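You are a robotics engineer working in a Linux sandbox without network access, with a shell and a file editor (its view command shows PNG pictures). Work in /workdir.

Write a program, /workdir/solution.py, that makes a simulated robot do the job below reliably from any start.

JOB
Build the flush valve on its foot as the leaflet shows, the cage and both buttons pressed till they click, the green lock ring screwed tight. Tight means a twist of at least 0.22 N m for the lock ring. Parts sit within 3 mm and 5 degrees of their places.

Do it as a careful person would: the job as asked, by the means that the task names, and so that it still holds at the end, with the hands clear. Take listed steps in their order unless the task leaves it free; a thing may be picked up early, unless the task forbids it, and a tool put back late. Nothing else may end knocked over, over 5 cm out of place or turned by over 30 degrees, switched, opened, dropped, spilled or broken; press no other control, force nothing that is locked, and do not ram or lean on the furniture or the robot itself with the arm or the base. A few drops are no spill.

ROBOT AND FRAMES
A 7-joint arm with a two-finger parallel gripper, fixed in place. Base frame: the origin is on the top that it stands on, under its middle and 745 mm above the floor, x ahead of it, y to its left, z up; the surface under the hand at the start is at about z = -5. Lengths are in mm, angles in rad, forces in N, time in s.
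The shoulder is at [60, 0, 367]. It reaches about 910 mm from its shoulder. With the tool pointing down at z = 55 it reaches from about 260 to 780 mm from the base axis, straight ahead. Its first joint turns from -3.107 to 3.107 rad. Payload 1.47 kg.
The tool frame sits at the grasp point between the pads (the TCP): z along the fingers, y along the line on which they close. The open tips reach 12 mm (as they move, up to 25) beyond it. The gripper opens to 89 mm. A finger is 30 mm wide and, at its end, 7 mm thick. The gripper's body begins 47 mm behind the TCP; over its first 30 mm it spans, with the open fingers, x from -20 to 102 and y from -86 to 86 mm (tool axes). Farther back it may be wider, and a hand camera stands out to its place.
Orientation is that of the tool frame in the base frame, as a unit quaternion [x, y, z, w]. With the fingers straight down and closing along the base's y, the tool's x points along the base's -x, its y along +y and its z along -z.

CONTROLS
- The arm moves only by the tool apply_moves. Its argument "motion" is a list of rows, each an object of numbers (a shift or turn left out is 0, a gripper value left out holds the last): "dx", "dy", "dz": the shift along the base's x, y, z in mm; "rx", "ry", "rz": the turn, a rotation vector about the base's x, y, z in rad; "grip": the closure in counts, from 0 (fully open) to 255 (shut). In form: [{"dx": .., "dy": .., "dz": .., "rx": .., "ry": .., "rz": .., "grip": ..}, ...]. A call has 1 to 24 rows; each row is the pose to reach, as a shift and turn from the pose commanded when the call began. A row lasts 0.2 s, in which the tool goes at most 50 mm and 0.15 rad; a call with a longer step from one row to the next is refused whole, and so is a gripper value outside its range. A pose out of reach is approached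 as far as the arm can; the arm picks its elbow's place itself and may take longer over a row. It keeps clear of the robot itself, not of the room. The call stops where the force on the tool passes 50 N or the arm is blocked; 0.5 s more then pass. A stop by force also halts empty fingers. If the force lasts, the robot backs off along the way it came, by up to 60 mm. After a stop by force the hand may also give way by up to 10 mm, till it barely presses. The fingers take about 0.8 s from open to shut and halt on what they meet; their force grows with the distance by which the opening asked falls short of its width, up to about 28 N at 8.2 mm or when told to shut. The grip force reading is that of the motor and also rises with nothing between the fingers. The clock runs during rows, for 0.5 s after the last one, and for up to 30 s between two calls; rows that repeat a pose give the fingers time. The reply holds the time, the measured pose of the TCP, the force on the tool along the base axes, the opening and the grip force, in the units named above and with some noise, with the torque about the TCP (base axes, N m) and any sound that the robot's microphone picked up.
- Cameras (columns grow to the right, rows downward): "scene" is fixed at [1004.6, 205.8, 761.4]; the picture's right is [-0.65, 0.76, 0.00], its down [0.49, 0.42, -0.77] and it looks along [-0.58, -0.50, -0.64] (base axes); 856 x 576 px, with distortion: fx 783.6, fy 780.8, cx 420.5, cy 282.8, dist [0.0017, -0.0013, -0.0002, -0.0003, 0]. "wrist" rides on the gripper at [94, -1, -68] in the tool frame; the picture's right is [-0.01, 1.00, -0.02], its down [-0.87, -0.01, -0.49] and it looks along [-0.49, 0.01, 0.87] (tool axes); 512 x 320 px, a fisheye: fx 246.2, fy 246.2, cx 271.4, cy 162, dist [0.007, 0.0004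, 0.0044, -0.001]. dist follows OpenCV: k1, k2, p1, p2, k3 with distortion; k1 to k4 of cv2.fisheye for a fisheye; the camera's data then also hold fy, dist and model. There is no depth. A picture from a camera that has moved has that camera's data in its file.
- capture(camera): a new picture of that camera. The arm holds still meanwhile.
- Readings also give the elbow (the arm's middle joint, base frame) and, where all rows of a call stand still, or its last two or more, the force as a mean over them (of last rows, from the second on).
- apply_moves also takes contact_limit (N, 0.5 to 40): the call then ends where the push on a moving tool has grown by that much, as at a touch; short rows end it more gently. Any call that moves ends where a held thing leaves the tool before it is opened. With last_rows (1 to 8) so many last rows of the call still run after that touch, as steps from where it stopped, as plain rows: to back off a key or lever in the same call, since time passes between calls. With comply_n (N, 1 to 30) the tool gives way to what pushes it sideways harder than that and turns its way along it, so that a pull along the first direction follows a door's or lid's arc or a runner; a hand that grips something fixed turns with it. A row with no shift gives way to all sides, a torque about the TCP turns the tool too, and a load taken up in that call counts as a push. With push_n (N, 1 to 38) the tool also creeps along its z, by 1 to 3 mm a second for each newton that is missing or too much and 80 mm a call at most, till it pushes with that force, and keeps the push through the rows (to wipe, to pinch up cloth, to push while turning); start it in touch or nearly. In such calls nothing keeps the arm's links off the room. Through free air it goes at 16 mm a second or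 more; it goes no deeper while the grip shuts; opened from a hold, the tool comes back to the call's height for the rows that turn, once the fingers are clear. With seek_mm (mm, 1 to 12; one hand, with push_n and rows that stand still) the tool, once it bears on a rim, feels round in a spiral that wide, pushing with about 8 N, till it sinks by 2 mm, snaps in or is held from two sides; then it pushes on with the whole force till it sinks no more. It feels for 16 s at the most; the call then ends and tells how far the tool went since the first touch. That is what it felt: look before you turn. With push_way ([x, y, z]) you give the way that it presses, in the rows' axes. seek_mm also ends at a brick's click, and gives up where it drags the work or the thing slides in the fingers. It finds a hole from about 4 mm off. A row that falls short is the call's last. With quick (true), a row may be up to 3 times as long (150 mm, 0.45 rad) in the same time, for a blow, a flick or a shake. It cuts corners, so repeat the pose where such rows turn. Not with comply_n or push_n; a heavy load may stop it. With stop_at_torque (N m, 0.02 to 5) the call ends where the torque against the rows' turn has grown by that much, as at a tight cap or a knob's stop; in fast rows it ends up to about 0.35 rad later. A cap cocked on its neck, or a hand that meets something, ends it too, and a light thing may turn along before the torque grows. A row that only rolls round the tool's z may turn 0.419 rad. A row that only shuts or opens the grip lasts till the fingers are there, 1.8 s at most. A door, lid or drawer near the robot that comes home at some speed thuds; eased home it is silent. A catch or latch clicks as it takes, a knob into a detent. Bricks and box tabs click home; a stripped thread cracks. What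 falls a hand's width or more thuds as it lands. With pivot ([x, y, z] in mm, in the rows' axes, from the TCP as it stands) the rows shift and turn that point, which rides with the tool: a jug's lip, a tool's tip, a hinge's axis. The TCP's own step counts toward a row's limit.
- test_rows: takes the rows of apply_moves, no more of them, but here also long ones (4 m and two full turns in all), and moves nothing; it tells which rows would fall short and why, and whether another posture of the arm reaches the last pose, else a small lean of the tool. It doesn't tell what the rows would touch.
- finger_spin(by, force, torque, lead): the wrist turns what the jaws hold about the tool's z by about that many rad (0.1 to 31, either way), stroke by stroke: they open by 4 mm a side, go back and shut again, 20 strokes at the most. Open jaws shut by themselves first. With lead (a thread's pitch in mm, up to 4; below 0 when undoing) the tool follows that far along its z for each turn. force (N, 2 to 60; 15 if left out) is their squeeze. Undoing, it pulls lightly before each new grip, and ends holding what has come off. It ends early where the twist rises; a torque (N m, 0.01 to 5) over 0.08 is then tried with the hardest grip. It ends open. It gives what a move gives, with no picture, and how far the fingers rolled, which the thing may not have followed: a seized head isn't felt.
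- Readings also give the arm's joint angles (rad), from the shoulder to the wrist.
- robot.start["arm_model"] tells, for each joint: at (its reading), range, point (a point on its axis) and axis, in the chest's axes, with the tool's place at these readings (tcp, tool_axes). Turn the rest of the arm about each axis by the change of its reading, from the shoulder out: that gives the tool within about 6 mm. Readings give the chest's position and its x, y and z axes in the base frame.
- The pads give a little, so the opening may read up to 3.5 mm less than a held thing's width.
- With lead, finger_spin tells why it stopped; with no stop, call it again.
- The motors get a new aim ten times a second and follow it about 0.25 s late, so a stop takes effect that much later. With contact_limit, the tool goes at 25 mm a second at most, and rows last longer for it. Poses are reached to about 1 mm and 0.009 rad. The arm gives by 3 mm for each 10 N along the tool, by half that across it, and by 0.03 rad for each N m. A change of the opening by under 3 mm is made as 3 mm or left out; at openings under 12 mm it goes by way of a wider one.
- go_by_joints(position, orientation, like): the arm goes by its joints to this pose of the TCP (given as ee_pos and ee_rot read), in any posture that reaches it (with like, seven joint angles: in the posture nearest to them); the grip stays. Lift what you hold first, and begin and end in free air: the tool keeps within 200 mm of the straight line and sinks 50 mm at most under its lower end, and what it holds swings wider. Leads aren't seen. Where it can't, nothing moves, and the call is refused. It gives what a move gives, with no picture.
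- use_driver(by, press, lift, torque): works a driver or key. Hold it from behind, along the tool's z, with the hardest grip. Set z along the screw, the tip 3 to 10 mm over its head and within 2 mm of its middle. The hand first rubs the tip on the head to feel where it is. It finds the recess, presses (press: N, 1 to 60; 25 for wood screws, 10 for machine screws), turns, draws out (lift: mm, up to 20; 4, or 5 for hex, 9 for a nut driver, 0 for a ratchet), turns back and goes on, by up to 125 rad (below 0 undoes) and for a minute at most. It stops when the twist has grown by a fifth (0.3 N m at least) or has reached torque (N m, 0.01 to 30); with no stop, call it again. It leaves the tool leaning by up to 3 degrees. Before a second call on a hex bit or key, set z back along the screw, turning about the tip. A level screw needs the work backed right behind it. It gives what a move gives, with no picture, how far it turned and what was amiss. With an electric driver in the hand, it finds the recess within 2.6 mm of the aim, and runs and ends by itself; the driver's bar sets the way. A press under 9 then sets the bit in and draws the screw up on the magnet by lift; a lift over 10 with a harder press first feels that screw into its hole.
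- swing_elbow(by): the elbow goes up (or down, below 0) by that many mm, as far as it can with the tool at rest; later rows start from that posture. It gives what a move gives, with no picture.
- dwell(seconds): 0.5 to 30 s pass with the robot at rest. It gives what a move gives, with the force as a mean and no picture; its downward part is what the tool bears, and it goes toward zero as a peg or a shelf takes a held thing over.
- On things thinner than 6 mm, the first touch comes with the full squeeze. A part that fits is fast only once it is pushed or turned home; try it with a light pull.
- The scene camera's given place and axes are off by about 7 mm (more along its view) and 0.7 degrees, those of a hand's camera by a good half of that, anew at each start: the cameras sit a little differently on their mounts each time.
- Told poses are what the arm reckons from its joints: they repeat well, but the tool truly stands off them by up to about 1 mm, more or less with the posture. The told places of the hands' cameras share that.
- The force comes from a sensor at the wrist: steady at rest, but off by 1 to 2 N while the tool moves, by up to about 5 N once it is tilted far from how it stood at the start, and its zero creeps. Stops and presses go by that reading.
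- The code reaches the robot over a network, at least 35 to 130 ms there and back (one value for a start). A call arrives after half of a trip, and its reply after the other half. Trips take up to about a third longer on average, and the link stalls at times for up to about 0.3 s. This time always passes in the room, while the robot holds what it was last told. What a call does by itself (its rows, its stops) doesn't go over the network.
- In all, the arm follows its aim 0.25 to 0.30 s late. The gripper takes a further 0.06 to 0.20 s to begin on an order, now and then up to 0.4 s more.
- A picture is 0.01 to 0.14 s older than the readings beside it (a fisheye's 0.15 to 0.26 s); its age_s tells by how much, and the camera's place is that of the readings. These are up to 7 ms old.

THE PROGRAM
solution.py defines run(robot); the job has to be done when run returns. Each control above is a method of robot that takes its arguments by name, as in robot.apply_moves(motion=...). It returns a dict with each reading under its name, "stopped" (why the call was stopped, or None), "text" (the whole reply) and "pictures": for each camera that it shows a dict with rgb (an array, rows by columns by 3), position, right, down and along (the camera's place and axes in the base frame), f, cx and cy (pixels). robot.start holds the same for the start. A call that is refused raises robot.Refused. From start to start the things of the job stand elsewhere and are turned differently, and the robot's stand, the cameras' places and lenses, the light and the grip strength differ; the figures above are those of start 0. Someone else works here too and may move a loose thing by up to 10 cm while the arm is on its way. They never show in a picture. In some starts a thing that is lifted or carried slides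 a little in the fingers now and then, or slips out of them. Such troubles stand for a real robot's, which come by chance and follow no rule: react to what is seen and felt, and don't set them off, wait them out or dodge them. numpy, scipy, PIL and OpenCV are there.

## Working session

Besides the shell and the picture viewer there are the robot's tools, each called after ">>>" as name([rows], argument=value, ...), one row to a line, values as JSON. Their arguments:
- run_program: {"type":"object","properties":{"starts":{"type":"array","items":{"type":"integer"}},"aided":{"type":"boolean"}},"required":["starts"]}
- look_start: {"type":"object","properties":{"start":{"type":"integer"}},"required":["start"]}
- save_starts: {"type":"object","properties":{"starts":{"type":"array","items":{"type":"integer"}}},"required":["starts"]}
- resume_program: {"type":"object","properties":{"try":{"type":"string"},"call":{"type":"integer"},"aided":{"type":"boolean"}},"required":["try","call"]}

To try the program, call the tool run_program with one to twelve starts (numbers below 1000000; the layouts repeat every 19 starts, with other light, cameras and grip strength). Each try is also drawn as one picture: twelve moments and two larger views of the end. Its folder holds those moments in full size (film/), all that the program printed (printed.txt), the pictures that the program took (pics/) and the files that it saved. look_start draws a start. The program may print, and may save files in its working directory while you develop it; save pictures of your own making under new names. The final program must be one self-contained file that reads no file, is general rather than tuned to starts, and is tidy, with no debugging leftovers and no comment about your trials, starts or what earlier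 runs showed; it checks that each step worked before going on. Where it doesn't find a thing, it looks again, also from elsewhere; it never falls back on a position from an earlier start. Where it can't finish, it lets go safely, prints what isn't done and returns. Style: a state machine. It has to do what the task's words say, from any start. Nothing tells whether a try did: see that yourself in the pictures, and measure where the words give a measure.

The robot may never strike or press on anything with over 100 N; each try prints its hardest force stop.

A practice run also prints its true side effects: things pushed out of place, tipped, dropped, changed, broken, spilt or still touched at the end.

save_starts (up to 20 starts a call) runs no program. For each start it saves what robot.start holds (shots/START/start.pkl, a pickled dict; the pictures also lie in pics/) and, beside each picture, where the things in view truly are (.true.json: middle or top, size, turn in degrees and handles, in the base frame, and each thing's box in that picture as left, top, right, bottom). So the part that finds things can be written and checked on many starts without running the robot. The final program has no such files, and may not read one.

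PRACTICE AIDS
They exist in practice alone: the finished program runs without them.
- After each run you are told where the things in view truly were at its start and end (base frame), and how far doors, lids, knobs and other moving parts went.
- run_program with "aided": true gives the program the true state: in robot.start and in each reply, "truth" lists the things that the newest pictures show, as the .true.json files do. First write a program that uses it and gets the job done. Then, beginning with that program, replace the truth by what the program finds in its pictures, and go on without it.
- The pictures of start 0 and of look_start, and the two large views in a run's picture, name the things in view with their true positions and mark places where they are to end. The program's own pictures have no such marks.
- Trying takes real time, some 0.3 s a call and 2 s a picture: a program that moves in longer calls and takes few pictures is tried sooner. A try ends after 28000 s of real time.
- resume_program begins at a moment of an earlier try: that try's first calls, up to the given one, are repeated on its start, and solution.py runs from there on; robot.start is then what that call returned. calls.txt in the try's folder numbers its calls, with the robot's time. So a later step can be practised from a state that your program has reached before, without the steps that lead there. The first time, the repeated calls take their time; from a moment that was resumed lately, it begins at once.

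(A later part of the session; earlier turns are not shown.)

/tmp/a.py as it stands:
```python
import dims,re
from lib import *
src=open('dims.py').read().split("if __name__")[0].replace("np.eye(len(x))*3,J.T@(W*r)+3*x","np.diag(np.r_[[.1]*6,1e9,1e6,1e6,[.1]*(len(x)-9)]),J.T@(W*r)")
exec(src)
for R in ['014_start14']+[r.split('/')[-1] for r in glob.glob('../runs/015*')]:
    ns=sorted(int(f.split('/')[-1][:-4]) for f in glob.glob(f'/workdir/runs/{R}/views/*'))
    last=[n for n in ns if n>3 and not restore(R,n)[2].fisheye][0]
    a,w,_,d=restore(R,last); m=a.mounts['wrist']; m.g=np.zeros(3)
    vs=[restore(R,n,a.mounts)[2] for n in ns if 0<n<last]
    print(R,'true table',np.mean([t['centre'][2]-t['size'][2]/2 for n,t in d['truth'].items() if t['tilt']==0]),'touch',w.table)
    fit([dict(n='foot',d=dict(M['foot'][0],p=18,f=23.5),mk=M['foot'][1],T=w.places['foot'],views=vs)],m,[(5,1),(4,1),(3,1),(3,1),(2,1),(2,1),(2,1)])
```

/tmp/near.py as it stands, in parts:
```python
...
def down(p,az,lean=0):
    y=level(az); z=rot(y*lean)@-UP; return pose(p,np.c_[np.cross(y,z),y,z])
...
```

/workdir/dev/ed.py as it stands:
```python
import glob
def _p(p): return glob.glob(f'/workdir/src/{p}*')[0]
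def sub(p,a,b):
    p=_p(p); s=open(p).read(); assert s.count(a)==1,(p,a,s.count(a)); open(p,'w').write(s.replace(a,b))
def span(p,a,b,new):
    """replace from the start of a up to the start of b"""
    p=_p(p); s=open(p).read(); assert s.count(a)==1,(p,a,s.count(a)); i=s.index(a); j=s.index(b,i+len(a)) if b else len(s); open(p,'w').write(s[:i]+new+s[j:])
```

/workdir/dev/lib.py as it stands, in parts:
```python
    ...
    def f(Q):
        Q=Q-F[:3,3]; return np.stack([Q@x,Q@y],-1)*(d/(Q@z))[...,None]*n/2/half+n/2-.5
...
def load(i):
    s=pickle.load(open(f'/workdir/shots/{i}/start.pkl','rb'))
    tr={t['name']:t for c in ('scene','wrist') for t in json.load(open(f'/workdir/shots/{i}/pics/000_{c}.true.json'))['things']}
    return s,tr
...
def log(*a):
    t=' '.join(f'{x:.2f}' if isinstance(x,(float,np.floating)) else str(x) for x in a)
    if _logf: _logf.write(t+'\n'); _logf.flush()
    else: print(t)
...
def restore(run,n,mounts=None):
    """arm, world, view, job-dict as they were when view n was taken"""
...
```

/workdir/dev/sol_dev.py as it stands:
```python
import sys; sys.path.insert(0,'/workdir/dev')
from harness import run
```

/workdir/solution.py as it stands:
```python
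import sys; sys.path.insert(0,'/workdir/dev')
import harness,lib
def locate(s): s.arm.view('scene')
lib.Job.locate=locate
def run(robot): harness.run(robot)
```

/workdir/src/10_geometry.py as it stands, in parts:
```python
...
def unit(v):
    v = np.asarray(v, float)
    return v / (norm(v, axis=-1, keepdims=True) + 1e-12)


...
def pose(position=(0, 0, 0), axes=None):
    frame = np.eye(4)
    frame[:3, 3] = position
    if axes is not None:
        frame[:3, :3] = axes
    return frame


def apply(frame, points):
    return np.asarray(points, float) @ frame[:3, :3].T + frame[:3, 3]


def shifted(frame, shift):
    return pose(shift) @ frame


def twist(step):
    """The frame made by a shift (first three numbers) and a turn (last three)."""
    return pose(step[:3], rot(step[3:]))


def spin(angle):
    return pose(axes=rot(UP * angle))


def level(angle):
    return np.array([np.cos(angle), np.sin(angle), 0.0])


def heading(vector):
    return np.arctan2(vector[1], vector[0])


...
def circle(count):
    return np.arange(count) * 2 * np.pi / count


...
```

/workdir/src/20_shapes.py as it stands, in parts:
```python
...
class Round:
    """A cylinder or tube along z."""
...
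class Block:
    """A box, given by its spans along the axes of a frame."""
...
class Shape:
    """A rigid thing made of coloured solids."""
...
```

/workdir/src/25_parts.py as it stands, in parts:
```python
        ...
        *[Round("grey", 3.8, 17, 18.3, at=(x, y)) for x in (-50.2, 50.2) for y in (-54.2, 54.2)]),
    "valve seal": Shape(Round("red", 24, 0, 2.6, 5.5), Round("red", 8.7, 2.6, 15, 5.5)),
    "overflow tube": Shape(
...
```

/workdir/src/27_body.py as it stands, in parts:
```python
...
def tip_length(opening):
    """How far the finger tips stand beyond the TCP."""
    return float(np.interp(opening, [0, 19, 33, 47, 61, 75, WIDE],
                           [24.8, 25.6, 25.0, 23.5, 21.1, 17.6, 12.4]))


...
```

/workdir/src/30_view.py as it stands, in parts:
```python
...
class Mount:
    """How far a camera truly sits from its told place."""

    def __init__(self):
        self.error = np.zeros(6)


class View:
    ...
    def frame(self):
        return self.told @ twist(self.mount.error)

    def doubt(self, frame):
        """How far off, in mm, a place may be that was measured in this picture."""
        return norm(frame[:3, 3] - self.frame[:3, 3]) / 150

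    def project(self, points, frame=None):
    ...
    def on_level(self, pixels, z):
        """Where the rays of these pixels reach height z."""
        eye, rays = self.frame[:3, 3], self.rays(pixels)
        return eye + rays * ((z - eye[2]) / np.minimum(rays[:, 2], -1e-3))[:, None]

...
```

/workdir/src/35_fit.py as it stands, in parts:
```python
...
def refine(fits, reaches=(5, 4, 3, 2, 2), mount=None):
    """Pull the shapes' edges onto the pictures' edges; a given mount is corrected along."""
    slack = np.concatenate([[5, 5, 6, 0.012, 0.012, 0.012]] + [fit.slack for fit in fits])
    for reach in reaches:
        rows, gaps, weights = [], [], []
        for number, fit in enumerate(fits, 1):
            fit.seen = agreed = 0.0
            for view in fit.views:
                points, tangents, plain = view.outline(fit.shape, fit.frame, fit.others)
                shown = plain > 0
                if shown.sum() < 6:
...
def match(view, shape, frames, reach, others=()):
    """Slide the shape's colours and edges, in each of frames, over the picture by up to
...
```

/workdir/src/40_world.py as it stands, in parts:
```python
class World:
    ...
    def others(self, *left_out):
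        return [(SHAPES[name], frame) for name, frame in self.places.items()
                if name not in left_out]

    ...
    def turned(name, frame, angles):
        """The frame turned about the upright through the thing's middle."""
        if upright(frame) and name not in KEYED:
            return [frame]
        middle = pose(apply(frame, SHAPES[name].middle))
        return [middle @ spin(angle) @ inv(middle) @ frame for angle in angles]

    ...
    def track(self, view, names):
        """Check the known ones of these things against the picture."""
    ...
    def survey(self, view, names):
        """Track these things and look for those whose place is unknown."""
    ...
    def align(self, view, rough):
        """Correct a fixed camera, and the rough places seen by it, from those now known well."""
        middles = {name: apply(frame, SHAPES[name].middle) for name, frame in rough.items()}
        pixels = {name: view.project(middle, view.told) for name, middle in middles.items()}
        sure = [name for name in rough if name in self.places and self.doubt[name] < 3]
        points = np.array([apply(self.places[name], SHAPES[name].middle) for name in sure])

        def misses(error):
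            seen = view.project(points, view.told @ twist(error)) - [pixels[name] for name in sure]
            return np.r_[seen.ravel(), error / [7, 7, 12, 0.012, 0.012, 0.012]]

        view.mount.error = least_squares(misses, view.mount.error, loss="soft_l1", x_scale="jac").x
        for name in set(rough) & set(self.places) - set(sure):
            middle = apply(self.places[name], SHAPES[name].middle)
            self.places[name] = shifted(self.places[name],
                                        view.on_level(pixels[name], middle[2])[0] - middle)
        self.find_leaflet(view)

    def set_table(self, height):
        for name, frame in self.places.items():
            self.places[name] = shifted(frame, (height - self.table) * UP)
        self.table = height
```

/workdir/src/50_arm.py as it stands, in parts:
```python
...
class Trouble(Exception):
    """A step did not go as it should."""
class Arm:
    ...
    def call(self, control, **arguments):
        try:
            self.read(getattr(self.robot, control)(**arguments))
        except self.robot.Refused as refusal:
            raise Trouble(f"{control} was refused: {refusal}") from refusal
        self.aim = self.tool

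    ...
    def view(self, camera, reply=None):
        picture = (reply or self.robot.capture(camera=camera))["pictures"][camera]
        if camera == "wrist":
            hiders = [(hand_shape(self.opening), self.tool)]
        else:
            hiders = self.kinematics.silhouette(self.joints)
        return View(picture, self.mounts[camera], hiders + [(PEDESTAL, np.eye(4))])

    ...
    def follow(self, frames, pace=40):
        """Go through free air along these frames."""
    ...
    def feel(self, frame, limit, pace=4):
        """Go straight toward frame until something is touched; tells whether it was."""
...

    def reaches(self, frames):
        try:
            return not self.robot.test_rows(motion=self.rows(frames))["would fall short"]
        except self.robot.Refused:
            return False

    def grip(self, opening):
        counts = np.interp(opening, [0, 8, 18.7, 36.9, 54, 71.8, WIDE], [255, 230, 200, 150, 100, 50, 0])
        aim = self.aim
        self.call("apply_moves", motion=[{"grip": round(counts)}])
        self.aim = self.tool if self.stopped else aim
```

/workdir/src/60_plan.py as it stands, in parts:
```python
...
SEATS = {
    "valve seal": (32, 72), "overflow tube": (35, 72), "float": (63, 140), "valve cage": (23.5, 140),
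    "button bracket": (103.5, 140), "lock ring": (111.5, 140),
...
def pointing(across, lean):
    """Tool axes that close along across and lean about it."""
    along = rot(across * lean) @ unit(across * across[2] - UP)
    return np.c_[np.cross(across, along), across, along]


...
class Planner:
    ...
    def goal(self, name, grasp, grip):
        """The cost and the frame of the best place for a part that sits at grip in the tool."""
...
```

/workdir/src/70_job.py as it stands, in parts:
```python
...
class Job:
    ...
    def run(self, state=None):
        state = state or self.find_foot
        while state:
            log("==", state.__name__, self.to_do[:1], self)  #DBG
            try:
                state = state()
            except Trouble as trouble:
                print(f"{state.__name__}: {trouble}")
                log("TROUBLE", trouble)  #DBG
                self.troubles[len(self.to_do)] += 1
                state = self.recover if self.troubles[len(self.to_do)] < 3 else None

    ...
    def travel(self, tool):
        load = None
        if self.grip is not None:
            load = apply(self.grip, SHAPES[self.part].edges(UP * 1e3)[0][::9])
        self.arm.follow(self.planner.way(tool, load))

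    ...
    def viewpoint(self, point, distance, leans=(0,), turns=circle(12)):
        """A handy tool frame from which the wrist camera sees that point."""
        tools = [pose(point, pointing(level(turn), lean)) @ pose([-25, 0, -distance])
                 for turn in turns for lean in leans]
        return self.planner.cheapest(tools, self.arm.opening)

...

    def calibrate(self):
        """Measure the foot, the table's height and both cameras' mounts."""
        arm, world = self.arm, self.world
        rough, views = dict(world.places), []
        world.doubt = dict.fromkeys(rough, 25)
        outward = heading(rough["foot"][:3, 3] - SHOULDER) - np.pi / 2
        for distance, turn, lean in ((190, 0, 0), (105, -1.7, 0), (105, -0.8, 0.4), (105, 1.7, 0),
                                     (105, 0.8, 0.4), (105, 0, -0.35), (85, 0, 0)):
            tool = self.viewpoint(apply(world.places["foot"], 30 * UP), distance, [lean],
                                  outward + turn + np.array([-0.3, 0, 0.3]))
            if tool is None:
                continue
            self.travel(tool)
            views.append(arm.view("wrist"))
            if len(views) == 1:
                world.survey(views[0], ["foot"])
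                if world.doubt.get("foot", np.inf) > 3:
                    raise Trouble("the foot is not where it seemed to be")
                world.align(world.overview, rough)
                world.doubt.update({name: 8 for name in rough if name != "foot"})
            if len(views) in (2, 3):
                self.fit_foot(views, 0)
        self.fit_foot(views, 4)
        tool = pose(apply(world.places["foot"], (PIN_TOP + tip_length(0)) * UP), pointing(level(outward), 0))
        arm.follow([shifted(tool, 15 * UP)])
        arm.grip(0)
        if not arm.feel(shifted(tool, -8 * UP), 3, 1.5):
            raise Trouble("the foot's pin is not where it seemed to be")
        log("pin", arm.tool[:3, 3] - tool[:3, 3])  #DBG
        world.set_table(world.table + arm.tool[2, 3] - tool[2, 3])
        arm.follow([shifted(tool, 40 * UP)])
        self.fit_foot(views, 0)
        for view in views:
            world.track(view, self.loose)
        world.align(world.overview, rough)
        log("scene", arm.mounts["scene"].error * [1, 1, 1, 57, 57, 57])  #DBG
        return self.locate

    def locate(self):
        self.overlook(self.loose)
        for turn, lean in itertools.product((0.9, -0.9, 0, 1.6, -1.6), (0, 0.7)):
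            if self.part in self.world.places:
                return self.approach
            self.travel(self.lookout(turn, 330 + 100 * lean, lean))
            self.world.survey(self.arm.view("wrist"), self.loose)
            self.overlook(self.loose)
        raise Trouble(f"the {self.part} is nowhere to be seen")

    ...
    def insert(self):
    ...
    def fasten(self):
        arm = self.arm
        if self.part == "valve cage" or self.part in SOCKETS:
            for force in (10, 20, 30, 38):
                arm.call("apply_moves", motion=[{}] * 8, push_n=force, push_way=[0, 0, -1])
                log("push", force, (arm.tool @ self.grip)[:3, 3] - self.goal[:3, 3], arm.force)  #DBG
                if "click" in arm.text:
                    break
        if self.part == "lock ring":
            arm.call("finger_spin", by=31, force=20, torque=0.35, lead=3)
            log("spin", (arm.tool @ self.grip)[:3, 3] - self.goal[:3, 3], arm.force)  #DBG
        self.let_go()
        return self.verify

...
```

```bash
cd /workdir && cp dev/sol_dev.py solution.py && sed 's/015\*/016*/' /tmp/a.py > dev/footdims.py && time ./py footdims.py; for s in 15 5 7 0; do ./lg 016_start$s '^(foot|pin|scene|TROUBLE)'; done; python3 -c "
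import json;print(json.load(open('shots/0/pics/000_scene.true.json')))"
```

```text
014_start14 true table -4.785714285714286 touch -5.500000001670707
[-0. -0. -0.] mount [ 2.2   6.67 -0.42] [-0.54  0.11 -0.51] med 0.17443709585257786
foot [ 239.64 -303.99   -7.14] [-0.07 -0.09 57.3 ] 92.9 {'P': 57.6, 'Q': 61.5, 'p': 19.3, 'F': 38.3, 'f': 26.1, 'R': 24.0, 'b': 20.2, 's': 33.4, 'r': 5.1, 'H': 71.6, 'sx': 49.4, 'sy': 53.2, 'sr': 3.7, 'x0': 30.2, 'x1': 38.1, 'y0': 3.5, 'y1': 6.5, 'l': 35.5}
016_start15 true table -3.2142857142857144 touch -3.6000000001500188
[-0.  0.  0.] mount [-1.23  3.3  -3.82] [-0.12  0.27  0.55] med 0.1847724623045985
foot [ 376.33 -277.76   -4.03] [ 0.16 -0.11 57.3 ] 93.2 {'P': 58.2, 'Q': 62.0, 'p': 18.6, 'F': 38.7, 'f': 25.0, 'R': 24.4, 'b': 20.3, 's': 32.3, 'r': 5.1, 'H': 71.4, 'sx': 49.7, 'sy': 53.5, 'sr': 3.8, 'x0': 30.0, 'x1': 38.4, 'y0': 3.7, 'y1': 6.5, 'l': 34.6}
016_start5 true table -4.785714285714286 touch -5.399999999020355
[-0. -0.  0.] mount [2.13 0.96 0.75] [ 0.24  0.14 -0.3 ] med 0.1591085839727644
foot [600.11 -56.4   -4.7 ] [ 0.09 -0.   57.3 ] -130.0 {'P': 58.2, 'Q': 61.9, 'p': 17.8, 'F': 38.8, 'f': 23.8, 'R': 24.4, 'b': 20.2, 's': 31.6, 'r': 5.2, 'H': 70.5, 'sx': 49.5, 'sy': 53.5, 'sr': 3.6, 'x0': 30.2, 'x1': 38.2, 'y0': 3.7, 'y1': 6.6, 'l': 34.8}
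016_start7 true table -1.7857142857142858 touch -2.1999999998330693
[-0.  0. -0.] mount [  4.05  -1.82 -13.68] [-0.1   0.3  -0.16] med 0.15892866758891216
foot [529.54  57.37  -2.46] [ 0.1  0.2 57.3] 137.2 {'P': 58.0, 'Q': 61.8, 'p': 17.8, 'F': 38.9, 'f': 23.7, 'R': 24.2, 'b': 20.0, 's': 32.0, 'r': 5.3, 'H': 71.0, 'sx': 49.5, 'sy': 53.3, 'sr': 3.6, 'x0': 30.0, 'x1': 38.2, 'y0': 3.7, 'y1': 6.3, 'l': 33.8}
016_start0 true table -5.071428571428571 touch -5.099999996557424
[-0.  0.  0.] mount [ 0.54  1.5  11.3 ] [-0.36  0.17  0.1 ] med 0.19069838628072755
foot [ 348.1  -304.28   -4.18] [-0.03  0.04 57.3 ] 84.6 {'P': 57.3, 'Q': 61.1, 'p': 19.4, 'F': 38.2, 'f': 25.8, 'R': 24.1, 'b': 20.2, 's': 33.2, 'r': 5.1, 'H': 71.4, 'sx': 49.0, 'sy': 52.7, 'sr': 3.7, 'x0': 29.9, 'x1': 37.8, 'y0': 3.4, 'y1': 6.6, 'l': 35.8}
foot [ 376.7  -277.65   -5.  ] 93.48 0.71 [-1.04  3.95 -5.5  -0.01  0.26  0.17]
foot [ 376.66 -277.7    -5.  ] 93.39 0.67 [-1.28  4.24 -5.34  0.06  0.29  0.26]
foot [ 376.38 -277.83   -3.67] 93.01 0.71 [-1.33  3.44 -6.61 -0.23  0.21  0.72]
pin [ 0.42 -0.07  0.07]
foot [ 376.38 -277.83   -3.6 ] 93.01 0.72 [-1.35  3.44 -6.64 -0.23  0.21  0.72]
scene [ -9.05   0.69 -21.18   0.17  -0.23   0.7 ]
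foot [599.64 -56.45  -5.  ] -130.32 0.73 [ 3.06  0.43 -2.29 -0.06 -0.06 -0.1 ]
foot [599.82 -56.31  -5.  ] -130.00 0.70 [ 2.7   1.4  -2.02  0.18  0.06 -0.41]
foot [600.15 -56.38  -4.98] -130.02 0.69 [ 2.04  1.11 -2.01  0.16  0.15 -0.33]
pin [ 0.05 -0.02 -0.42]
foot [600.14 -56.39  -5.4 ] -130.07 0.69 [ 2.07  1.   -1.69  0.18  0.14 -0.28]
scene [  0.41   0.63 -39.19   0.55  -0.19   0.17]
foot [524.64  64.9   -5.  ] 136.83 0.38 [ -0.77   1.98 -13.58  -0.1   -0.31  -0.15]
foot [526.    66.04  -5.  ] 136.47 0.29 [ -1.16   0.22 -14.82  -0.24  -0.51   0.1 ]
foot [527.57  64.6   -1.74] 137.51 0.38 [ -4.42  -5.19 -18.31  -1.27   0.55  -0.34]
pin [ 0.03  0.1  -0.46]
foot [528.62  62.19  -2.2 ] 137.64 0.40 [ -1.84  -4.61 -17.91  -0.96   0.6   -0.44]
scene [ -1.16   0.87 -26.93   0.13   0.07   0.42]
foot [ 349.95 -306.97   -5.  ] 84.63 0.52 [ 1.5  -0.14  4.66 -0.16  0.06 -0.01]
foot [ 348.17 -304.11   -5.  ] 85.36 0.70 [ 0.2   2.94  7.29 -0.07  0.34 -0.62]
foot [ 347.99 -304.17   -3.11] 84.66 0.75 [ 0.51  2.11  6.33 -0.4   0.21 -0.  ]
pin [ 0.41  0.17 -1.99]
foot [ 347.94 -304.14   -5.1 ] 84.60 0.72 [ 0.59  1.88  7.77 -0.24  0.16  0.07]
scene [  0.11  -0.57 -11.46   0.21   0.77  -0.05]
{'time_s': 0.0, 'things': [{'name': 'valve seal', 'centre': [470.0, -300.0, 2.0], 'size': [48.0, 48.0, 15.0], 'yaw': -91.0, 'tilt': 0, 'foot_top_z': [-5.0, 10.0], 'box': [363, 359, 399, 386]}, {'name': 'overflow tube', 'centre': [632.0, -485.0, 47.0], 'size': [44.0, 44.0, 105.0], 'yaw': -149.0, 'tilt': 0, 'foot_top_z': [-5.0, 100.0], 'box': [169, 309, 213, 387]}, {'name': 'float', 'centre': [476.0, -178.0, 9.0], 'size': [48.0, 48.0, 28.0], 'yaw': -116.0, 'tilt': 0, 'foot_top_z': [-5.0, 23.0], 'box': [431, 393, 471, 436]}, {'name': 'button bracket', 'centre': [340.0, -104.0, 5.0], 'size': [54.0, 79.0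, 20.0], 'yaw': -23.0, 'tilt': 0, 'foot_top_z': [-5.0, 15.0], 'box': [533, 355, 586, 411]}, {'name': 'valve cage', 'centre': [206.0, -423.0, 22.0], 'size': [58.0, 64.0, 108.0], 'yaw': -98.0, 'tilt': 90, 'foot_top_z': [-21.0, 65.0], 'box': [398, 210, 468, 264]}, {'name': 'lock ring', 'centre': [217.0, -298.0, 7.0], 'size': [50.0, 50.0, 24.0], 'yaw': 122.0, 'tilt': 0, 'foot_top_z': [-5.0, 19.0], 'box': [477, 261, 511, 293]}, {'name': 'full flush button', 'centre': [747.0, -338.0, 3.0], 'size': [22.0, 22.0, 64.0], 'yaw': -124.0, 'tilt': 82, 'foot_top_z': [-12.0, 18.0], 'box': [183, 465, 205, 514]}, {'name': 'half flush button', 'centre': [291.0, -217.0, 1.0], 'size': [16.0, 16.0, 64.0], 'yaw': 147.0, 'tilt': 86, 'foot_top_z': [-11.0, 13.0], 'box': [505, 312, 517, 346]}, {'name': 'leaflet', 'centre': [307.0, -573.0, 128.0], 'size': [420.0, 193.0, 265.0], 'yaw': -180.0, 'tilt': 0, 'foot_top_z': [-5.0, 260.0], 'box': [162, 35, 450, 331]}]}
real	0m11.931s
user	0m11.804s
sys	0m0.116s
```

```bash
cd /workdir && cat > /tmp/e.py <<'E'
from ed import *
span('25','NOTCH = ','    "valve seal": Shape','''NOTCH = Shape(Block("grey", (30, 38.2), (3.6, 6.5), (24, 34.2)),
              Block("grey", (30, 38.2), (-6.5, -3.6), (24, 34.2)))
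PIN_TOP = 72
SHAPES = {
    "foot": Shape(
        Block("wood", (-58, 58), (-61.8, 61.8), (0, 18)), *NOTCH.solids,
        Round("grey", 38.7, 18, 24, 24), Round("grey", 24.3, 24, 32, 20.2),
        Round("black", 24, 18, 24), Round("grey", 5.1, 24, 70.7),
        *[Round("grey", 3.7, 17, 18.3, at=(x, y)) for x in (-49.5, 49.5) for y in (-53.4, 53.4)]),
''')
sub('35','[[5, 5, 6, 0.012, 0.012, 0.012]]','[Mount.PLAY]')
sub('30','''    """How far a camera truly sits from its told place."""
''','''    """How far a camera truly sits from its told place."""

    PLAY = np.array([5, 5, 10, 0.01, 0.01, 0.01])
''')
sub('40','error / [7, 7, 12, 0.012, 0.012, 0.012]','error / (1.4 * Mount.PLAY)')
sub('40','''    def set_table(self''','''    def centre_foot(self, views):
        """Make the foot's place and the mount of these views agree roughly."""
        shape, mount = SHAPES["foot"], views[0].mount
        frames = self.turned("foot", self.places["foot"], (-0.05, 0, 0.05))
        middle = apply(self.places["foot"], shape.middle)
        pixels = [view.project(apply(match(view, shape, frames, 30)[1], shape.middle)) for view in views]

        def misses(guess):
            seen = [view.project(middle + [*guess[6:], 0], view.told @ twist(guess[:6])) for view in views]
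            return np.r_[np.subtract(seen, pixels).ravel() / 2, guess[:6] / Mount.PLAY]

        guess = least_squares(misses, np.r_[mount.error, 0, 0], loss="soft_l1", x_scale="jac").x
        mount.error = guess[:6]
        self.places["foot"] = shifted(self.places["foot"], [*guess[6:], 0])

    def fit_foot(self, views, rise):
        """Fit the foot and the mount of these views; rise is the slack in the table's height."""
        mount, results = views[0].mount, []
        before = mount.error
        for angle in circle(4):
            mount.error = before
            fit = Fit(SHAPES["foot"], self.places["foot"] @ spin(angle), views,
                      [9, 9, rise, 0, 0, 0.2], others=self.others("foot"))
            refine([fit], (7, 5, 4, 3, 2, 2), mount)
            notch = Fit(NOTCH, fit.frame, views, np.zeros(6), others=[(fit.shape, fit.frame)])
            refine([notch], (2,))
            results.append((fit.support + 0.2 * notch.support, fit.frame, mount.error))
        support, frame, mount.error = max(results, key=lambda result: result[0])
        self.set_table(frame[2, 3])
        self.put("foot", frame, 0.5)
        log("foot", frame[:3, 3], np.degrees(heading(frame[:3, 0])), np.array([r[0] for r in results]), mount.error * [1, 1, 1, 57, 57, 57])  #DBG
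        return support

    def set_table(self''')
sub('60','"float": (63, 140), "valve cage": (23.5, 140)','"float": (65, 140), "valve cage": (24, 140)')
E
./py /tmp/e.py; cat > dev/t_cal.py <<'E'
from lib import *
import lib
rng=np.random.default_rng(0)
for R in ['014_start14']+sorted(r.split('/')[-1] for r in glob.glob('../runs/016*')):
    ns=sorted(int(f.split('/')[-1][:-4]) for f in glob.glob(f'/workdir/runs/{R}/views/*'))
    last=[n for n in ns if n>3 and not restore(R,n)[2].fisheye][0]
    _,w2,_,d=restore(R,last); tr=d['truth']
    for k in range(3):
        a,w,_,_=restore(R,ns[1]); a.mounts['wrist'].error=np.zeros(6); rough=dict(w.places); w.doubt=dict.fromkeys(rough,25)
        vs=[restore(R,n,a.mounts)[2] for n in ns if 0<n<last]; ov=restore(R,0,a.mounts)[2]
        if k:
            e=rng.normal(size=6)*Mount.PLAY*1.2; e[2]=22*(-1)**k
            for v in vs: v.told=v.told@twist(m0)@inv(twist(e))
        t=time.time(); olog=lib.log; lib.log=lambda *a:0
        w.survey(vs[0],['foot']); lib.log=olog
        if w.doubt.get('foot',9)>3: print('lost'); continue
        w.centre_foot(vs); w.centre_foot(vs); 
        w.fit_foot(vs,4)
        if k: continue
        w.set_table(w2.table); w.fit_foot(vs,0); m0=a.mounts['wrist'].error
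        lib.log=lambda *a:0
        w.align(ov,rough); w.doubt.update({n:8 for n in rough if n!='foot'})
        for v in vs: w.track(v,list(LOOKS)[1:])
        w.align(ov,rough); lib.log=olog
        print(R,time.time()-t,'scene',a.mounts['scene'].error*[1,1,1,57,57,57])
        print('   ',*[f"{n.split()[0][:4]}{n.split()[-1][:4]}({w.doubt[n]:.0f}){(apply(f,SHAPES[n].middle)-tr[n]['centre'])[:2].round().astype(int)}" for n,f in w.places.items() if n in tr])
E
time ./py t_cal.py
```

```text
foot [ 239.6  -303.99   -5.94] 92.82 [0.68 0.47 0.82 0.45] [ 2.21  6.79 -1.42 -0.58  0.1  -0.45]
foot [ 239.62 -303.99   -5.5 ] 92.84 [0.82 0.44 0.68 0.46] [ 2.22  6.84 -1.78 -0.62  0.1  -0.46]
014_start14 5.3009607791900635 scene [  6.5   -4.96 -25.66  -0.49  -0.22  -0.42]
    leafleaf(8)[ 4 -3] valvseal(2)[2 1] floafloa(2)[ 0 -2] lockring(3)[0 3] valvcage(1)[-1 -2] overtube(8)[3 4] buttbrac(2)[-2  4] halfbutt(2)[1 2] fullbutt(2)[5 1] buttstan(8)[3 4]
lost
foot [ 239.59 -303.99   -5.93] 93.01 [0.67 0.32 0.82 0.32] [ 7.61  5.62 22.34 -0.82 -0.32 -0.12]
foot [ 348.06 -304.21   -3.  ] 84.73 [0.77 0.3  0.63 0.3 ] [ 0.42  1.58  9.34 -0.41  0.23 -0.04]
foot [ 348.02 -304.17   -5.1 ] 84.65 [0.74 0.29 0.6  0.29] [ 0.49  1.39 10.93 -0.23  0.18  0.06]
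016_start0 5.572498798370361 scene [ 0.81 -1.03  4.55  0.16  0.74 -0.05]
    leafleaf(8)[-1  0] valvseal(2)[ 2 -2] floafloa(2)[1 1] lockring(2)[-1  0] valvcage(1)[-2 -2] overtube(8)[ 0 -2] buttbrac(2)[0 2] halfbutt(2)[0 1] fullbutt(8)[2 0] buttstan(3)[1 0]
lost
foot [ 348.05 -304.21   -2.98] 84.85 [0.77 0.31 0.63 0.31] [ 2.31  6.4  20.38  0.73 -0.34  0.03]
foot [ 376.4  -277.84   -3.63] 93.11 [0.72 0.43 0.6  0.43] [-1.16  3.15 -3.42 -0.13  0.24  0.63]
foot [ 376.4  -277.84   -3.6 ] 93.12 [0.72 0.35 0.6  0.39] [-1.17  3.16 -3.44 -0.13  0.25  0.62]
016_start15 4.079895734786987 scene [-6.64  1.   -6.39  0.17 -0.3   0.65]
    leafleaf(8)[-2 -3] valvseal(8)[ 1 -2] floafloa(2)[ 1 -1] overtube(2)[4 0] buttbrac(2)[0 0] halfbutt(8)[ 1 -2] fullbutt(3)[ 0 -2] buttstan(2)[ 0 -1]
lost
foot [ 376.4  -277.85   -3.89] -86.88 [0.51 0.31 0.54 0.32] [-6.05 -1.19 22.13  0.4   0.15  0.2 ]
foot [600.14 -56.38  -4.87] -130.09 [0.69 0.29 0.59 0.3 ] [ 2.19  0.86  1.2   0.22  0.12 -0.26]
foot [600.12 -56.39  -5.4 ] -130.16 [0.7  0.3  0.59 0.31] [ 2.23  0.78  1.62  0.25  0.1  -0.19]
016_start5 6.197279453277588 scene [ -0.84   1.33 -11.7    0.49  -0.05   0.1 ]
    leafleaf(8)[3 1] valvseal(2)[-3  1] floafloa(2)[0 2] lockring(2)[-1 -2] valvcage(2)[ 0 -1] overtube(8)[-3  6] buttbrac(2)[2 1] halfbutt(2)[0 2] fullbutt(3)[-1  7]
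lost
foot [600.14 -56.38  -4.86] -129.83 [0.7  0.26 0.59 0.27] [ 7.83  4.84 21.59 -0.23  1.11  1.02]
foot [529.58  57.44  -2.57] 137.08 [0.69 0.27 0.57 0.28] [  4.26  -1.82 -13.75  -0.1    0.22  -0.07]
foot [529.58  57.45  -2.2 ] 137.00 [0.69 0.29 0.57 0.29] [  4.35  -1.79 -14.05  -0.13   0.18   0.  ]
016_start7 7.474116086959839 scene [  1.64  -0.54 -11.6   -0.06   0.22   0.18]
    leafleaf(8)[ 4 -3] valvseal(2)[0 0] floafloa(2)[0 2] lockring(3)[-4 -4] valvcage(2)[ 0 -1] overtube(2)[1 0] buttbrac(2)[-1 -2] halfbutt(2)[ 0 -1] fullbutt(1)[1 0] buttstan(3)[-1  1]
lost
foot [529.57  57.43  -2.57] 137.04 [0.69 0.3  0.57 0.3 ] [-7.8   2.29 22.28  0.49 -0.78 -0.48]
real	1m6.363s
user	1m4.372s
sys	0m0.497s
```

```bash
cd /workdir && cat > /tmp/e.py <<'E'
from ed import *
span('70','    def fit_foot(self','    def locate(self','''    def calibrate(self):
        """Measure the foot, the table's height and both cameras' mounts."""
        arm, world = self.arm, self.world
        rough, views = dict(world.places), []
        world.doubt = dict.fromkeys(rough, 20)
        outward = heading(rough["foot"][:3, 3] - SHOULDER) - np.pi / 2
        for distance, turn, lean in ((190, 0, 0), (105, -1.7, 0), (105, -0.8, 0.4), (105, 1.7, 0),
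                                     (105, 0.8, 0.4), (105, 0, -0.35), (85, 0, 0)):
            tool = self.viewpoint(apply(world.places["foot"], 30 * UP), distance, [lean],
                                  outward + turn + np.array([-0.3, 0, 0.3]))
            if tool is not None:
                self.travel(tool)
                views.append(arm.view("wrist"))
                world.centre_foot(views)
                world.align(world.overview, rough)
        if world.fit_foot(views, 4) < 0.4:
            raise Trouble("the foot is not where it seemed to be")
        tool = pose(apply(world.places["foot"], (PIN_TOP + tip_length(0)) * UP), pointing(level(outward), 0))
        arm.follow([shifted(tool, 15 * UP)])
        arm.grip(0)
        if not arm.feel(shifted(tool, -8 * UP), 3, 1.5):
            raise Trouble("the foot's pin is not where it seemed to be")
        log("pin", arm.tool[:3, 3] - tool[:3, 3])  #DBG
        world.set_table(world.table + arm.tool[2, 3] - tool[2, 3])
        arm.follow([shifted(tool, 40 * UP)])
        world.fit_foot(views, 0)
        world.align(world.overview, rough)
        for view in views:
            world.track(view, self.loose)
        world.align(world.overview, rough)
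        log("scene", arm.mounts["scene"].error * [1, 1, 1, 57, 57, 57])  #DBG
        return self.locate

''')
sub('40','''        self.places["foot"] = shifted(self.places["foot"], [*guess[6:], 0])''','''        self.put("foot", shifted(self.places["foot"], [*guess[6:], 0]), 2.5)''')
sub('40','''            self.places[name] = shifted(self.places[name],
                                        view.on_level(pixels[name], middle[2])[0] - middle)
''','''            self.put(name, shifted(self.places[name], view.on_level(pixels[name], middle[2])[0] - middle), 8)
''')
sub('40','match(view, shape, frames, 30)[1]','match(view, shape, frames, 40)[1]')
sub('70','< 3 else None','< 6 else None')
sub('25','PIN_TOP = 72','PIN_TOP = 71.6')
E
./py /tmp/e.py
```

```text
(no output)
```

>>> run_program(starts=[7,5], aided=true)

```text
start 7: the program ran to its end; ended at 307 s after 187 calls; force stops 0; side effects: none; picture: runs/017_start7/film.png
truly, at the start (base frame, mm): valve seal middle [545.0, 228.0, 6.0], turned -79.0 degrees; overflow tube middle [692.0, 106.0, 51.0], turned 36.0 degrees; float middle [616.0, 293.0, 12.0], turned 37.0 degrees; button bracket middle [468.0, -50.0, 8.0], turned -146.0 degrees; valve cage middle [425.0, 145.0, 25.0], turned 137.0 degrees; lock ring middle [268.0, -53.0, 10.0], turned -108.0 degrees; full flush button middle [599.0, 128.0, 6.0], turned 161.0 degrees; half flush button middle [735.0, 275.0, 4.0], turned -27.0 degrees
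truly, at the end (base frame, mm): valve seal middle [529.0, 58.0, 38.0], turned -81.0 degrees; overflow tube middle [529.0, 58.0, 86.0], turned 39.0 degrees; button bracket middle [468.0, -50.0, 8.0], turned -146.0 degrees; valve cage middle [527.0, 60.0, 76.0], turned -133.0 degrees; lock ring middle [268.0, -53.0, 10.0], turned -108.0 degrees; full flush button middle [599.0, 128.0, 6.0], turned 161.0 degrees; half flush button middle [735.0, 275.0, 4.0], turned -27.0 degrees; leaflet middle [805.0, -56.0, 131.0], turned -126.0 degrees; button stand middle [789.0, 239.0, 11.0], turned -142.0 degrees
fasten: the arm fell short
approach: the valve cage cannot be made out
approach: the valve cage cannot be made out
approach: the valve cage cannot be made out
approach: the valve cage cannot be made out
approach: the valve cage cannot be made out

start 5: the program ran to its end; ended at 322 s after 179 calls; force stops 0; side effects: none; picture: runs/017_start5/film.png
truly, at the start (base frame, mm): valve seal middle [387.0, -176.0, 3.0], turned 75.0 degrees; overflow tube middle [215.0, 97.0, 48.0], turned -161.0 degrees; float middle [509.0, 61.0, 9.0], turned 171.0 degrees; button bracket middle [690.0, 15.0, 5.0], turned -127.0 degrees; valve cage middle [761.0, -121.0, 22.0], turned 129.0 degrees; lock ring middle [603.0, -253.0, 7.0], turned 0.0 degrees; full flush button middle [508.0, 256.0, 3.0], turned -26.0 degrees; half flush button middle [526.0, -11.0, 1.0], turned 143.0 degrees
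truly, at the end (base frame, mm): valve seal middle [600.0, -57.0, 35.0], turned 80.0 degrees; overflow tube middle [601.0, -56.0, 83.0], turned -156.0 degrees; button bracket middle [690.0, 15.0, 5.0], turned -127.0 degrees; valve cage middle [599.0, -59.0, 73.0], turned -39.0 degrees; lock ring middle [603.0, -253.0, 7.0], turned 0.0 degrees; full flush button middle [508.0, 256.0, 3.0], turned -26.0 degrees; half flush button middle [526.0, -11.0, 1.0], turned 143.0 degrees; leaflet middle [768.0, 160.0, 128.0], turned -36.0 degrees; button stand middle [367.0, 140.0, 8.0], turned -69.0 degrees
approach: the valve cage is no longer there
fasten: the arm fell short
approach: the valve cage cannot be made out
approach: the valve cage cannot be made out
approach: the valve cage cannot be made out
approach: the valve cage cannot be made out
```

```bash
cd /workdir && ./lg 017_start7 | awk '/TROUBLE/{print;exit}{print}'; echo; ./lg 017_start5 | awk '/fell short/{print;exit}{print}' | grep -v '^==' 
```

```text
== find_foot ['valve seal'] call 0 cpu 0
== calibrate ['valve seal'] call 2 cpu 14
foot [529.29  57.33  -2.5 ] 136.97 [0.23 0.68 0.21 0.57] [  4.63  -1.49 -13.63  -0.09   0.07   0.03]
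pin [0.21 0.17 0.7 ]
foot [529.31  57.35  -1.8 ] 136.90 [0.68 0.27 0.57 0.26] [  4.69  -1.4  -14.14  -0.14   0.04   0.1 ]
scene [  0.13   0.28 -11.56   0.03   0.32   0.4 ]
== locate ['valve seal'] call 21 cpu 23
== approach ['valve seal'] call 22 cpu 23
grasp valve seal mount 17.40 cost 0.71 3.15 z [ 0.  0. -1.] x [0.97 0.26 0.  ]
grasp valve seal mount 17.40 cost 0.01 2.44 z [ 0.  0. -1.] x [0.97 0.26 0.  ]
== pick ['valve seal'] call 25 cpu 24
picked 15.60 [-0.26 -0.12 29.6 ] [-0.  0. -1.]
== carry ['valve seal'] call 31 cpu 24
== insert ['valve seal'] call 32 cpu 24
in hand [-3.65  0.02  2.3  -0.79 -0.31 -0.01] 0.43
in hand [-1.05 -0.8   0.05 -0.01  0.04  0.01] 0.46
foot seen [-0.04 -0.19 -0.  ] 0.59
feel [ 0.37  0.39 37.55] [0.4 0.4 0.4]
   # 36 apply {'push_n': 30, 'seek_mm': 4, 'n': 3} 84.20 [530.2, 57.3, 58.6] F [0.2, 0.4, 1.3] o 17.70 mean force: [-2.68, 0.34, 10.37] / went: [-1.1, 0.1, -38.7] / stopped in row 3: SANK
seek [-0.63  0.39 -1.25] [0.2 0.4 1.3]
== fasten ['valve seal'] call 36 cpu 24
== verify ['valve seal'] call 38 cpu 24
verify [-0.29 -0.06  0.68] 0.72
== locate ['overflow tube'] call 39 cpu 24
== approach ['overflow tube'] call 40 cpu 25
grasp overflow tube mount 28 cost 0.26 0.51 z [ 0.  0. -1.] x [0.97 0.26 0.  ]
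grasp overflow tube mount 28 cost 0.01 0.25 z [ 0.  0. -1.] x [0.97 0.26 0.  ]
== pick ['overflow tube'] call 43 cpu 25
picked 27.50 [  0.07  -0.03 103.2 ] [ 0.  0. -1.]
== carry ['overflow tube'] call 49 cpu 25
== insert ['overflow tube'] call 50 cpu 25
in hand [ 0.39 -0.4  -0.93 -0.03  0.92  0.  ] 0.54
in hand [-0.11 -0.48 -0.42  0.02  0.72  0.26] 0.52
foot seen [-0.5   0.51 -0.  ] 0.64
feel [-0.23 -0.15  9.12] [ 0.5 -0.1 -1.6]
   # 54 apply {'push_n': 25, 'seek_mm': 4, 'n': 3} 115.40 [528.2, 56.1, 135.6] F [-0.5, 0.2, 0.6] o 27.20 mean force: [-0.27, 0.94, 8.15] / went: [-3.1, -1.5, -9.1] / stopped in row 3: SANK
seek [-1.63 -1.35 -0.38] [-0.5  0.2  0.6]
== fasten ['overflow tube'] call 54 cpu 26
== verify ['overflow tube'] call 56 cpu 26
verify [ 0.16 -0.27  1.34] 0.55
== locate ['float'] call 57 cpu 26
== approach ['float'] call 58 cpu 26
grasp float mount 48 cost 0.31 1.01 z [ 0.  0. -1.] x [0.97 0.26 0.  ]
grasp float mount 48 cost 0.00 0.70 z [ 0.  0. -1.] x [0.97 0.26 0.  ]
== pick ['float'] call 61 cpu 26
picked 47.90 [-0.28  0.15 37.4 ] [ 0.  0. -1.]
== carry ['float'] call 67 cpu 26
== insert ['float'] call 68 cpu 27
in hand [-0.75 -0.31  0.31  0.01 -1.48  0.  ] 0.76
in hand [-0.43 -0.35 -0.02  0.01 -0.28 -0.  ] 0.76
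foot seen [-0.52  0.24 -0.  ] 0.64
feel [ 0.42  0.58 72.01] [0.1 0.3 0.1]
   # 72 apply {'push_n': 10, 'seek_mm': 4, 'n': 3} 162.40 [528.7, 57.4, 99.5] F [3.5, -1.0, 6.1] o 47.90 mean force: [0.18, 0.34, 6.41] / went: [-2.3, 0.0, -1.4]
seek [-1.08  0.08 -1.09] [ 3.5 -1.   6.1]
== fasten ['float'] call 72 cpu 27
== verify ['float'] call 74 cpu 27
verify [-0.55  0.09 -0.48] 0.79
== locate ['valve cage'] call 75 cpu 27
== approach ['valve cage'] call 76 cpu 27
grasp valve cage stand 58 cost 1.40 3.24 z [-0.4  -0.43 -0.81] x [ 0.56  0.59 -0.59]
grasp valve cage stand 58 cost 0.08 1.89 z [-0.39 -0.43 -0.81] x [ 0.55  0.6  -0.59]
== pick ['valve cage'] call 79 cpu 28
picked 57.50 [-45.59  -0.06  45.14] [ 0.81  0.   -0.58]
== carry ['valve cage'] call 85 cpu 28
== set_down ['valve cage'] call 87 cpu 29
in hand [ 1.26 -0.21 -0.68 -1.88  1.56  1.9 ] 0.38
in hand [ 0.82 -0.06 -0.2  -0.06  1.15  1.13] 0.32
foot seen [-1.04  1.77 -0.  ] 0.43
down [ 0.8  -0.17  2.01]
== approach ['valve cage'] call 92 cpu 29
grasp valve cage mount 37 cost 1.54 3.40 z [ 0.  0. -1.] x [0.97 0.26 0.  ]
grasp valve cage mount 37 cost 0.20 2.08 z [ 0.  0. -1.] x [0.98 0.17 0.  ]
== pick ['valve cage'] call 95 cpu 29
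picked 37.10 [ -0.22   0.18 106.8 ] [ 0.  0. -1.]
== carry ['valve cage'] call 101 cpu 29
== insert ['valve cage'] call 102 cpu 29
in hand [ 0.5  -0.39 -0.61  0.05  0.22 -2.28] 0.55
in hand [ 0.23 -0.32 -0.31 -0.05  0.2  -3.55] 0.55
foot seen [-0.22  0.19  0.  ] 0.61
feel [ 0.15 -0.32  1.31] [0.  0.1 0.8]
== fasten ['valve cage'] call 106 cpu 30
   # 107 apply {'push_n': 10, 'n': 8} 232.50 [530.0, 56.9, 129.9] F [-2.9, 0.2, 10.3] o 37.10 mean force: [-2.41, 0.02, 8.85]
push 10 [0.62 0.05 1.21] [-2.9  0.2 10.3]
   # 108 apply {'push_n': 20, 'n': 8} 234.70 [531.3, 57.1, 129.4] F [-5.3, -0.7, 19.2] o 37.10 mean force: [-5.1, -0.66, 18.17]
push 20 [2.22 0.55 0.71] [-5.3 -0.7 19.2]
   # 109 apply {'push_n': 30, 'n': 8} 236.90 [529.7, 56.9, 126.9] F [-13.8, -2.1, 28.7] o 37.10 mean force: [-11.67, -2.11, 28.34] / heard: snap
push 30 [ 0.01 -0.25 -1.79] [-13.8  -2.1  28.7]
   # 110 apply {'push_n': 38, 'n': 8} 239.10 [529.7, 56.9, 126.9] F [-18.1, -2.8, 37.6] o 37.10 mean force: [-17.96, -2.64, 36.84]
push 38 [ 0.01 -0.25 -1.79] [-18.1  -2.8  37.6]
TROUBLE the arm fell short

foot [600.12 -56.45  -4.77] -130.17 [0.7  0.41 0.59 0.4 ] [ 2.19  0.89  1.15  0.23  0.11 -0.18]
pin [ 0.18 -0.05 -0.13]
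foot [600.12 -56.45  -4.9 ] -130.18 [0.7  0.3  0.59 0.31] [ 2.21  0.87  1.26  0.24  0.1  -0.17]
scene [  0.63   0.96 -17.54   0.51  -0.1    0.23]
grasp valve seal mount 17.40 cost 0.86 3.50 z [ 0.  0. -1.] x [ 1. -0.  0.]
grasp valve seal mount 17.40 cost 0.00 2.64 z [ 0.  0. -1.] x [ 1. -0.  0.]
picked 17.30 [-0.16  0.11 29.4 ] [ 0.  0. -1.]
in hand [-0.62 -0.71  0.47  0.18  0.27 -0.  ] 0.68
in hand [-0.38 -0.72  0.11  0.01  0.02  0.01] 0.67
foot seen [ 0.2  -0.58 -0.  ] 0.62
feel [ 0.65  0.16 37.89] [-0.5  0.   1. ]
   # 36 apply {'push_n': 30, 'seek_mm': 4, 'n': 3} 91.20 [600.5, -56.2, 55.6] F [-1.1, -0.2, 1.8] o 17.30 mean force: [-3.1, 0.44, 9.37] / went: [-0.9, 0.7, -38.9] / stopped in row 3: SANK
seek [-0.15  0.76 -1.01] [-1.1 -0.2  1.8]
verify [-0.25  0.37  0.75] 0.82
grasp overflow tube mount 28 cost 3.65 4.43 z [-0.34 -0.19 -0.92] x [ 0.8   0.46 -0.39]
grasp overflow tube mount 28 cost 2.36 3.13 z [-0.34 -0.19 -0.92] x [ 0.8   0.46 -0.39]
picked 27.70 [40.42 -0.16 98.76] [-0.39 -0.   -0.92]
in hand [ 0.38 -0.27 -1.05 -0.04  3.07  0.02] 0.49
in hand [ 1.17 -0.3  -0.64 -0.    0.35  0.1 ] 0.42
foot seen [ 0.14  0.16 -0.  ] 0.48
feel [ 0.46 -0.08  0.53] [-0.7 -0.7  0.2]
verify [0.53 0.28 1.88] 0.50
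grasp float mount 48 cost 1.40 2.11 z [ 0.  0. -1.] x [0.71 0.71 0.  ]
grasp float mount 48 cost 0.00 0.71 z [ 0.  0. -1.] x [0.71 0.71 0.  ]
picked 47.20 [-0.17  0.05 37.3 ] [ 0.  0. -1.]
in hand [-0.7  -0.27  0.18  0.03 -0.86  0.  ] 0.81
in hand [-0.56 -0.26  0.05  0.01 -0.17 -0.01] 0.80
foot seen [-2.36 -0.27  0.  ] 0.37
feel [-0.03  0.3  -0.25] [0.  0.2 0.3]
verify [-0.38  0.4  -0.87] 0.80
grasp valve cage stand 58 cost 4.27 7.41 z [ 0.04 -0.45 -0.89] x [ 0.82  0.53 -0.23]
grasp valve cage stand 58 cost 2.80 5.89 z [ 0.04 -0.45 -0.89] x [ 0.82  0.53 -0.23]
picked 57.60 [-52.28  -0.09  29.34] [ 0.97 -0.   -0.25]
in hand [ 0.57 -0.37 -1.07  0.26 -0.04  0.48] 0.55
in hand [ 0.45 -0.32 -0.85  0.    0.03  0.47] 0.54
foot seen [-0.23  0.1  -0.  ] 0.48
down [-0.53 -0.14  0.53]
grasp valve cage mount 37 cost 1.83 3.98 z [ 0.  0. -1.] x [-0.26  0.97  0.  ]
TROUBLE the valve cage is no longer there
grasp valve cage mount 37 cost 1.29 3.05 z [ 0.  0. -1.] x [0.96 0.3  0.  ]
grasp valve cage mount 37 cost 0.00 1.76 z [ 0.  0. -1.] x [0.96 0.29 0.  ]
picked 36.70 [  0.67  -0.03 106.8 ] [-0. -0. -1.]
in hand [-0.22 -0.27 -0.12 -0.26  0.53 -0.14] 0.56
in hand [-0.18 -0.3  -0.24 -0.16  0.39  0.03] 0.58
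foot seen [ 0.32 -0.18  0.  ] 0.67
feel [0.39 0.84 1.74] [0.1 0.1 0.6]
   # 113 apply {'push_n': 35, 'seek_mm': 4, 'n': 3} 248.70 [600.6, -56.8, 125.8] F [-0.6, 0.2, 0.5] o 36.70 mean force: [-2.06, -0.53, 8.41] / went: [-1.0, -0.6, -1.4] / heard: snap / stopped in row 3: SANK
seek [-0.01 -0.26  0.14] [-0.6  0.2  0.5]
   # 114 apply {'push_n': 10, 'n': 8} 251.00 [600.8, -56.8, 125.8] F [-6.6, 0.1, 10.6] o 36.70 mean force: [-5.62, 0.3, 9.26]
push 10 [-0.27 -0.9   0.14] [-6.6  0.1 10.6]
   # 115 apply {'push_n': 20, 'n': 8} 253.20 [600.8, -56.8, 125.8] F [-12.2, 0.6, 20.9] o 36.70 mean force: [-11.4, 0.59, 19.17]
push 20 [-0.27 -0.9   0.14] [-12.2   0.6  20.9]
   # 116 apply {'push_n': 30, 'n': 8} 255.40 [600.9, -56.8, 125.7] F [-16.2, 0.7, 28.9] o 36.70 mean force: [-16.21, 0.75, 28.51]
push 30 [-0.47 -0.92  0.05] [-16.2   0.7  28.9]
   # 117 apply {'push_n': 38, 'n': 8} 257.70 [601.0, -57.1, 124.2] F [-21.6, 0.8, 37.1] o 36.40 mean force: [-21.14, 0.93, 36.44]
push 38 [-0.23 -1.06 -1.46] [-21.6   0.8  37.1]
TROUBLE the arm fell short
```

```bash
cd /workdir && cat > /tmp/e.py <<'E'
from ed import *
sub('50','''    def reaches(self''','''    def push(self, force, rows=8, **options):
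        """Press down. The way leans inward because the arm yields outward under a load."""
        way = unit(-UP - 0.18 * level(heading(self.tool[:3, 3] - SHOULDER)))
        self.call("apply_moves", motion=[{}] * rows, push_n=force, push_way=way.tolist(), **options)

    def relax(self):
        self.call("apply_moves", motion=[{}] * 8, comply_n=2)

    def reaches(self''')
span('70','''        if self.part == "valve cage" or self.part in SOCKETS:''','''        if self.part == "lock ring":''','''        if self.part == "valve cage":
            for force in (15, 25, 38):
                arm.push(force)
                log("push", force, (arm.tool @ self.grip)[:3, 3] - self.goal[:3, 3], arm.force)  #DBG
                if "snap" in arm.text:
                    break
            arm.relax()
            arm.relax()
''')
sub('70','< 6 else None','< 1 else None')
E
./py /tmp/e.py; cat > rs <<'E'
#!/bin/bash
# rs RUN N : write a solution.py that resumes from that snapshot
cat > /workdir/solution.py <<F
import sys; sys.path.insert(0,'/workdir/dev')
import harness
def run(robot): harness.run(robot,'$(ls -d /workdir/runs/$1 | tail -1)/snap/$2.pkl')
F
E
chmod +x rs; ./rs 017_start7 106
```

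```text
(no output)
```

>>> resume_program(try="017_start7", call=106, aided=true)

```text
start 7: the program ran to its end; ended at 245 s after 8 calls; force stops 0; side effects: none; picture: runs/018_start7/film.png
truly, at the start (base frame, mm): valve seal middle [545.0, 228.0, 6.0], turned -79.0 degrees; overflow tube middle [692.0, 106.0, 51.0], turned 36.0 degrees; float middle [616.0, 293.0, 12.0], turned 37.0 degrees; button bracket middle [468.0, -50.0, 8.0], turned -146.0 degrees; valve cage middle [425.0, 145.0, 25.0], turned 137.0 degrees; lock ring middle [268.0, -53.0, 10.0], turned -108.0 degrees; full flush button middle [599.0, 128.0, 6.0], turned 161.0 degrees; half flush button middle [735.0, 275.0, 4.0], turned -27.0 degrees
truly, at the end (base frame, mm): valve seal middle [529.0, 58.0, 38.0], turned -81.0 degrees; overflow tube middle [529.0, 58.0, 86.0], turned 39.0 degrees; button bracket middle [468.0, -50.0, 8.0], turned -146.0 degrees; valve cage middle [527.0, 60.0, 76.0], turned -134.0 degrees; lock ring middle [268.0, -53.0, 10.0], turned -108.0 degrees; full flush button middle [599.0, 128.0, 6.0], turned 161.0 degrees; half flush button middle [735.0, 275.0, 4.0], turned -27.0 degrees; leaflet middle [805.0, -56.0, 131.0], turned -126.0 degrees; button stand middle [789.0, 239.0, 11.0], turned -142.0 degrees
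fasten: the arm fell short
```

```bash
cd /workdir && ./lg '*'
```

```text
== fasten ['valve cage'] call 107 cpu 0
   # 108 apply {'push_n': 15, 'push_way': [-0.1758650876660081, -0.021322658189209164, -0.9841833239727267], 'n': 8} 232.60 [530.1, 56.9, 129.9] F [-3.0, -0.1, 15.4] o 37.10 mean force: [-2.92, -0.14, 13.82]
push 15 [1.02 0.05 1.21] [-3.  -0.1 15.4]
   # 109 apply {'push_n': 25, 'push_way': [-0.1758694198949632, -0.02128689638805234, -0.9841833239727267], 'n': 8} 234.80 [530.8, 57.1, 128.4] F [-4.2, -0.8, 25.5] o 37.10 mean force: [-4.25, -0.64, 23.81]
push 25 [ 2.32  0.55 -0.29] [-4.2 -0.8 25.5]
   # 110 apply {'push_n': 38, 'push_way': [-0.175864278174819, -0.0213293336528933, -0.9841833239727267], 'n': 8} 237.00 [529.4, 56.9, 126.9] F [-11.4, -1.9, 40.6] o 37.10 mean force: [-10.79, -1.77, 38.74] / heard: snap
push 38 [ 0.31 -0.25 -1.79] [-11.4  -1.9  40.6]
   # 111 apply {'comply_n': 2, 'n': 8} 239.20 [529.5, 56.9, 126.9] F [-11.2, -1.8, 40.6] o 37.10 mean force: [-11.34, -1.82, 40.6]
   # 112 apply {'comply_n': 2, 'n': 8} 241.40 [529.4, 56.9, 126.9] F [-10.2, -1.6, 38.5] o 37.10 mean force: [-11.03, -1.75, 40.1]
TROUBLE the arm fell short
```

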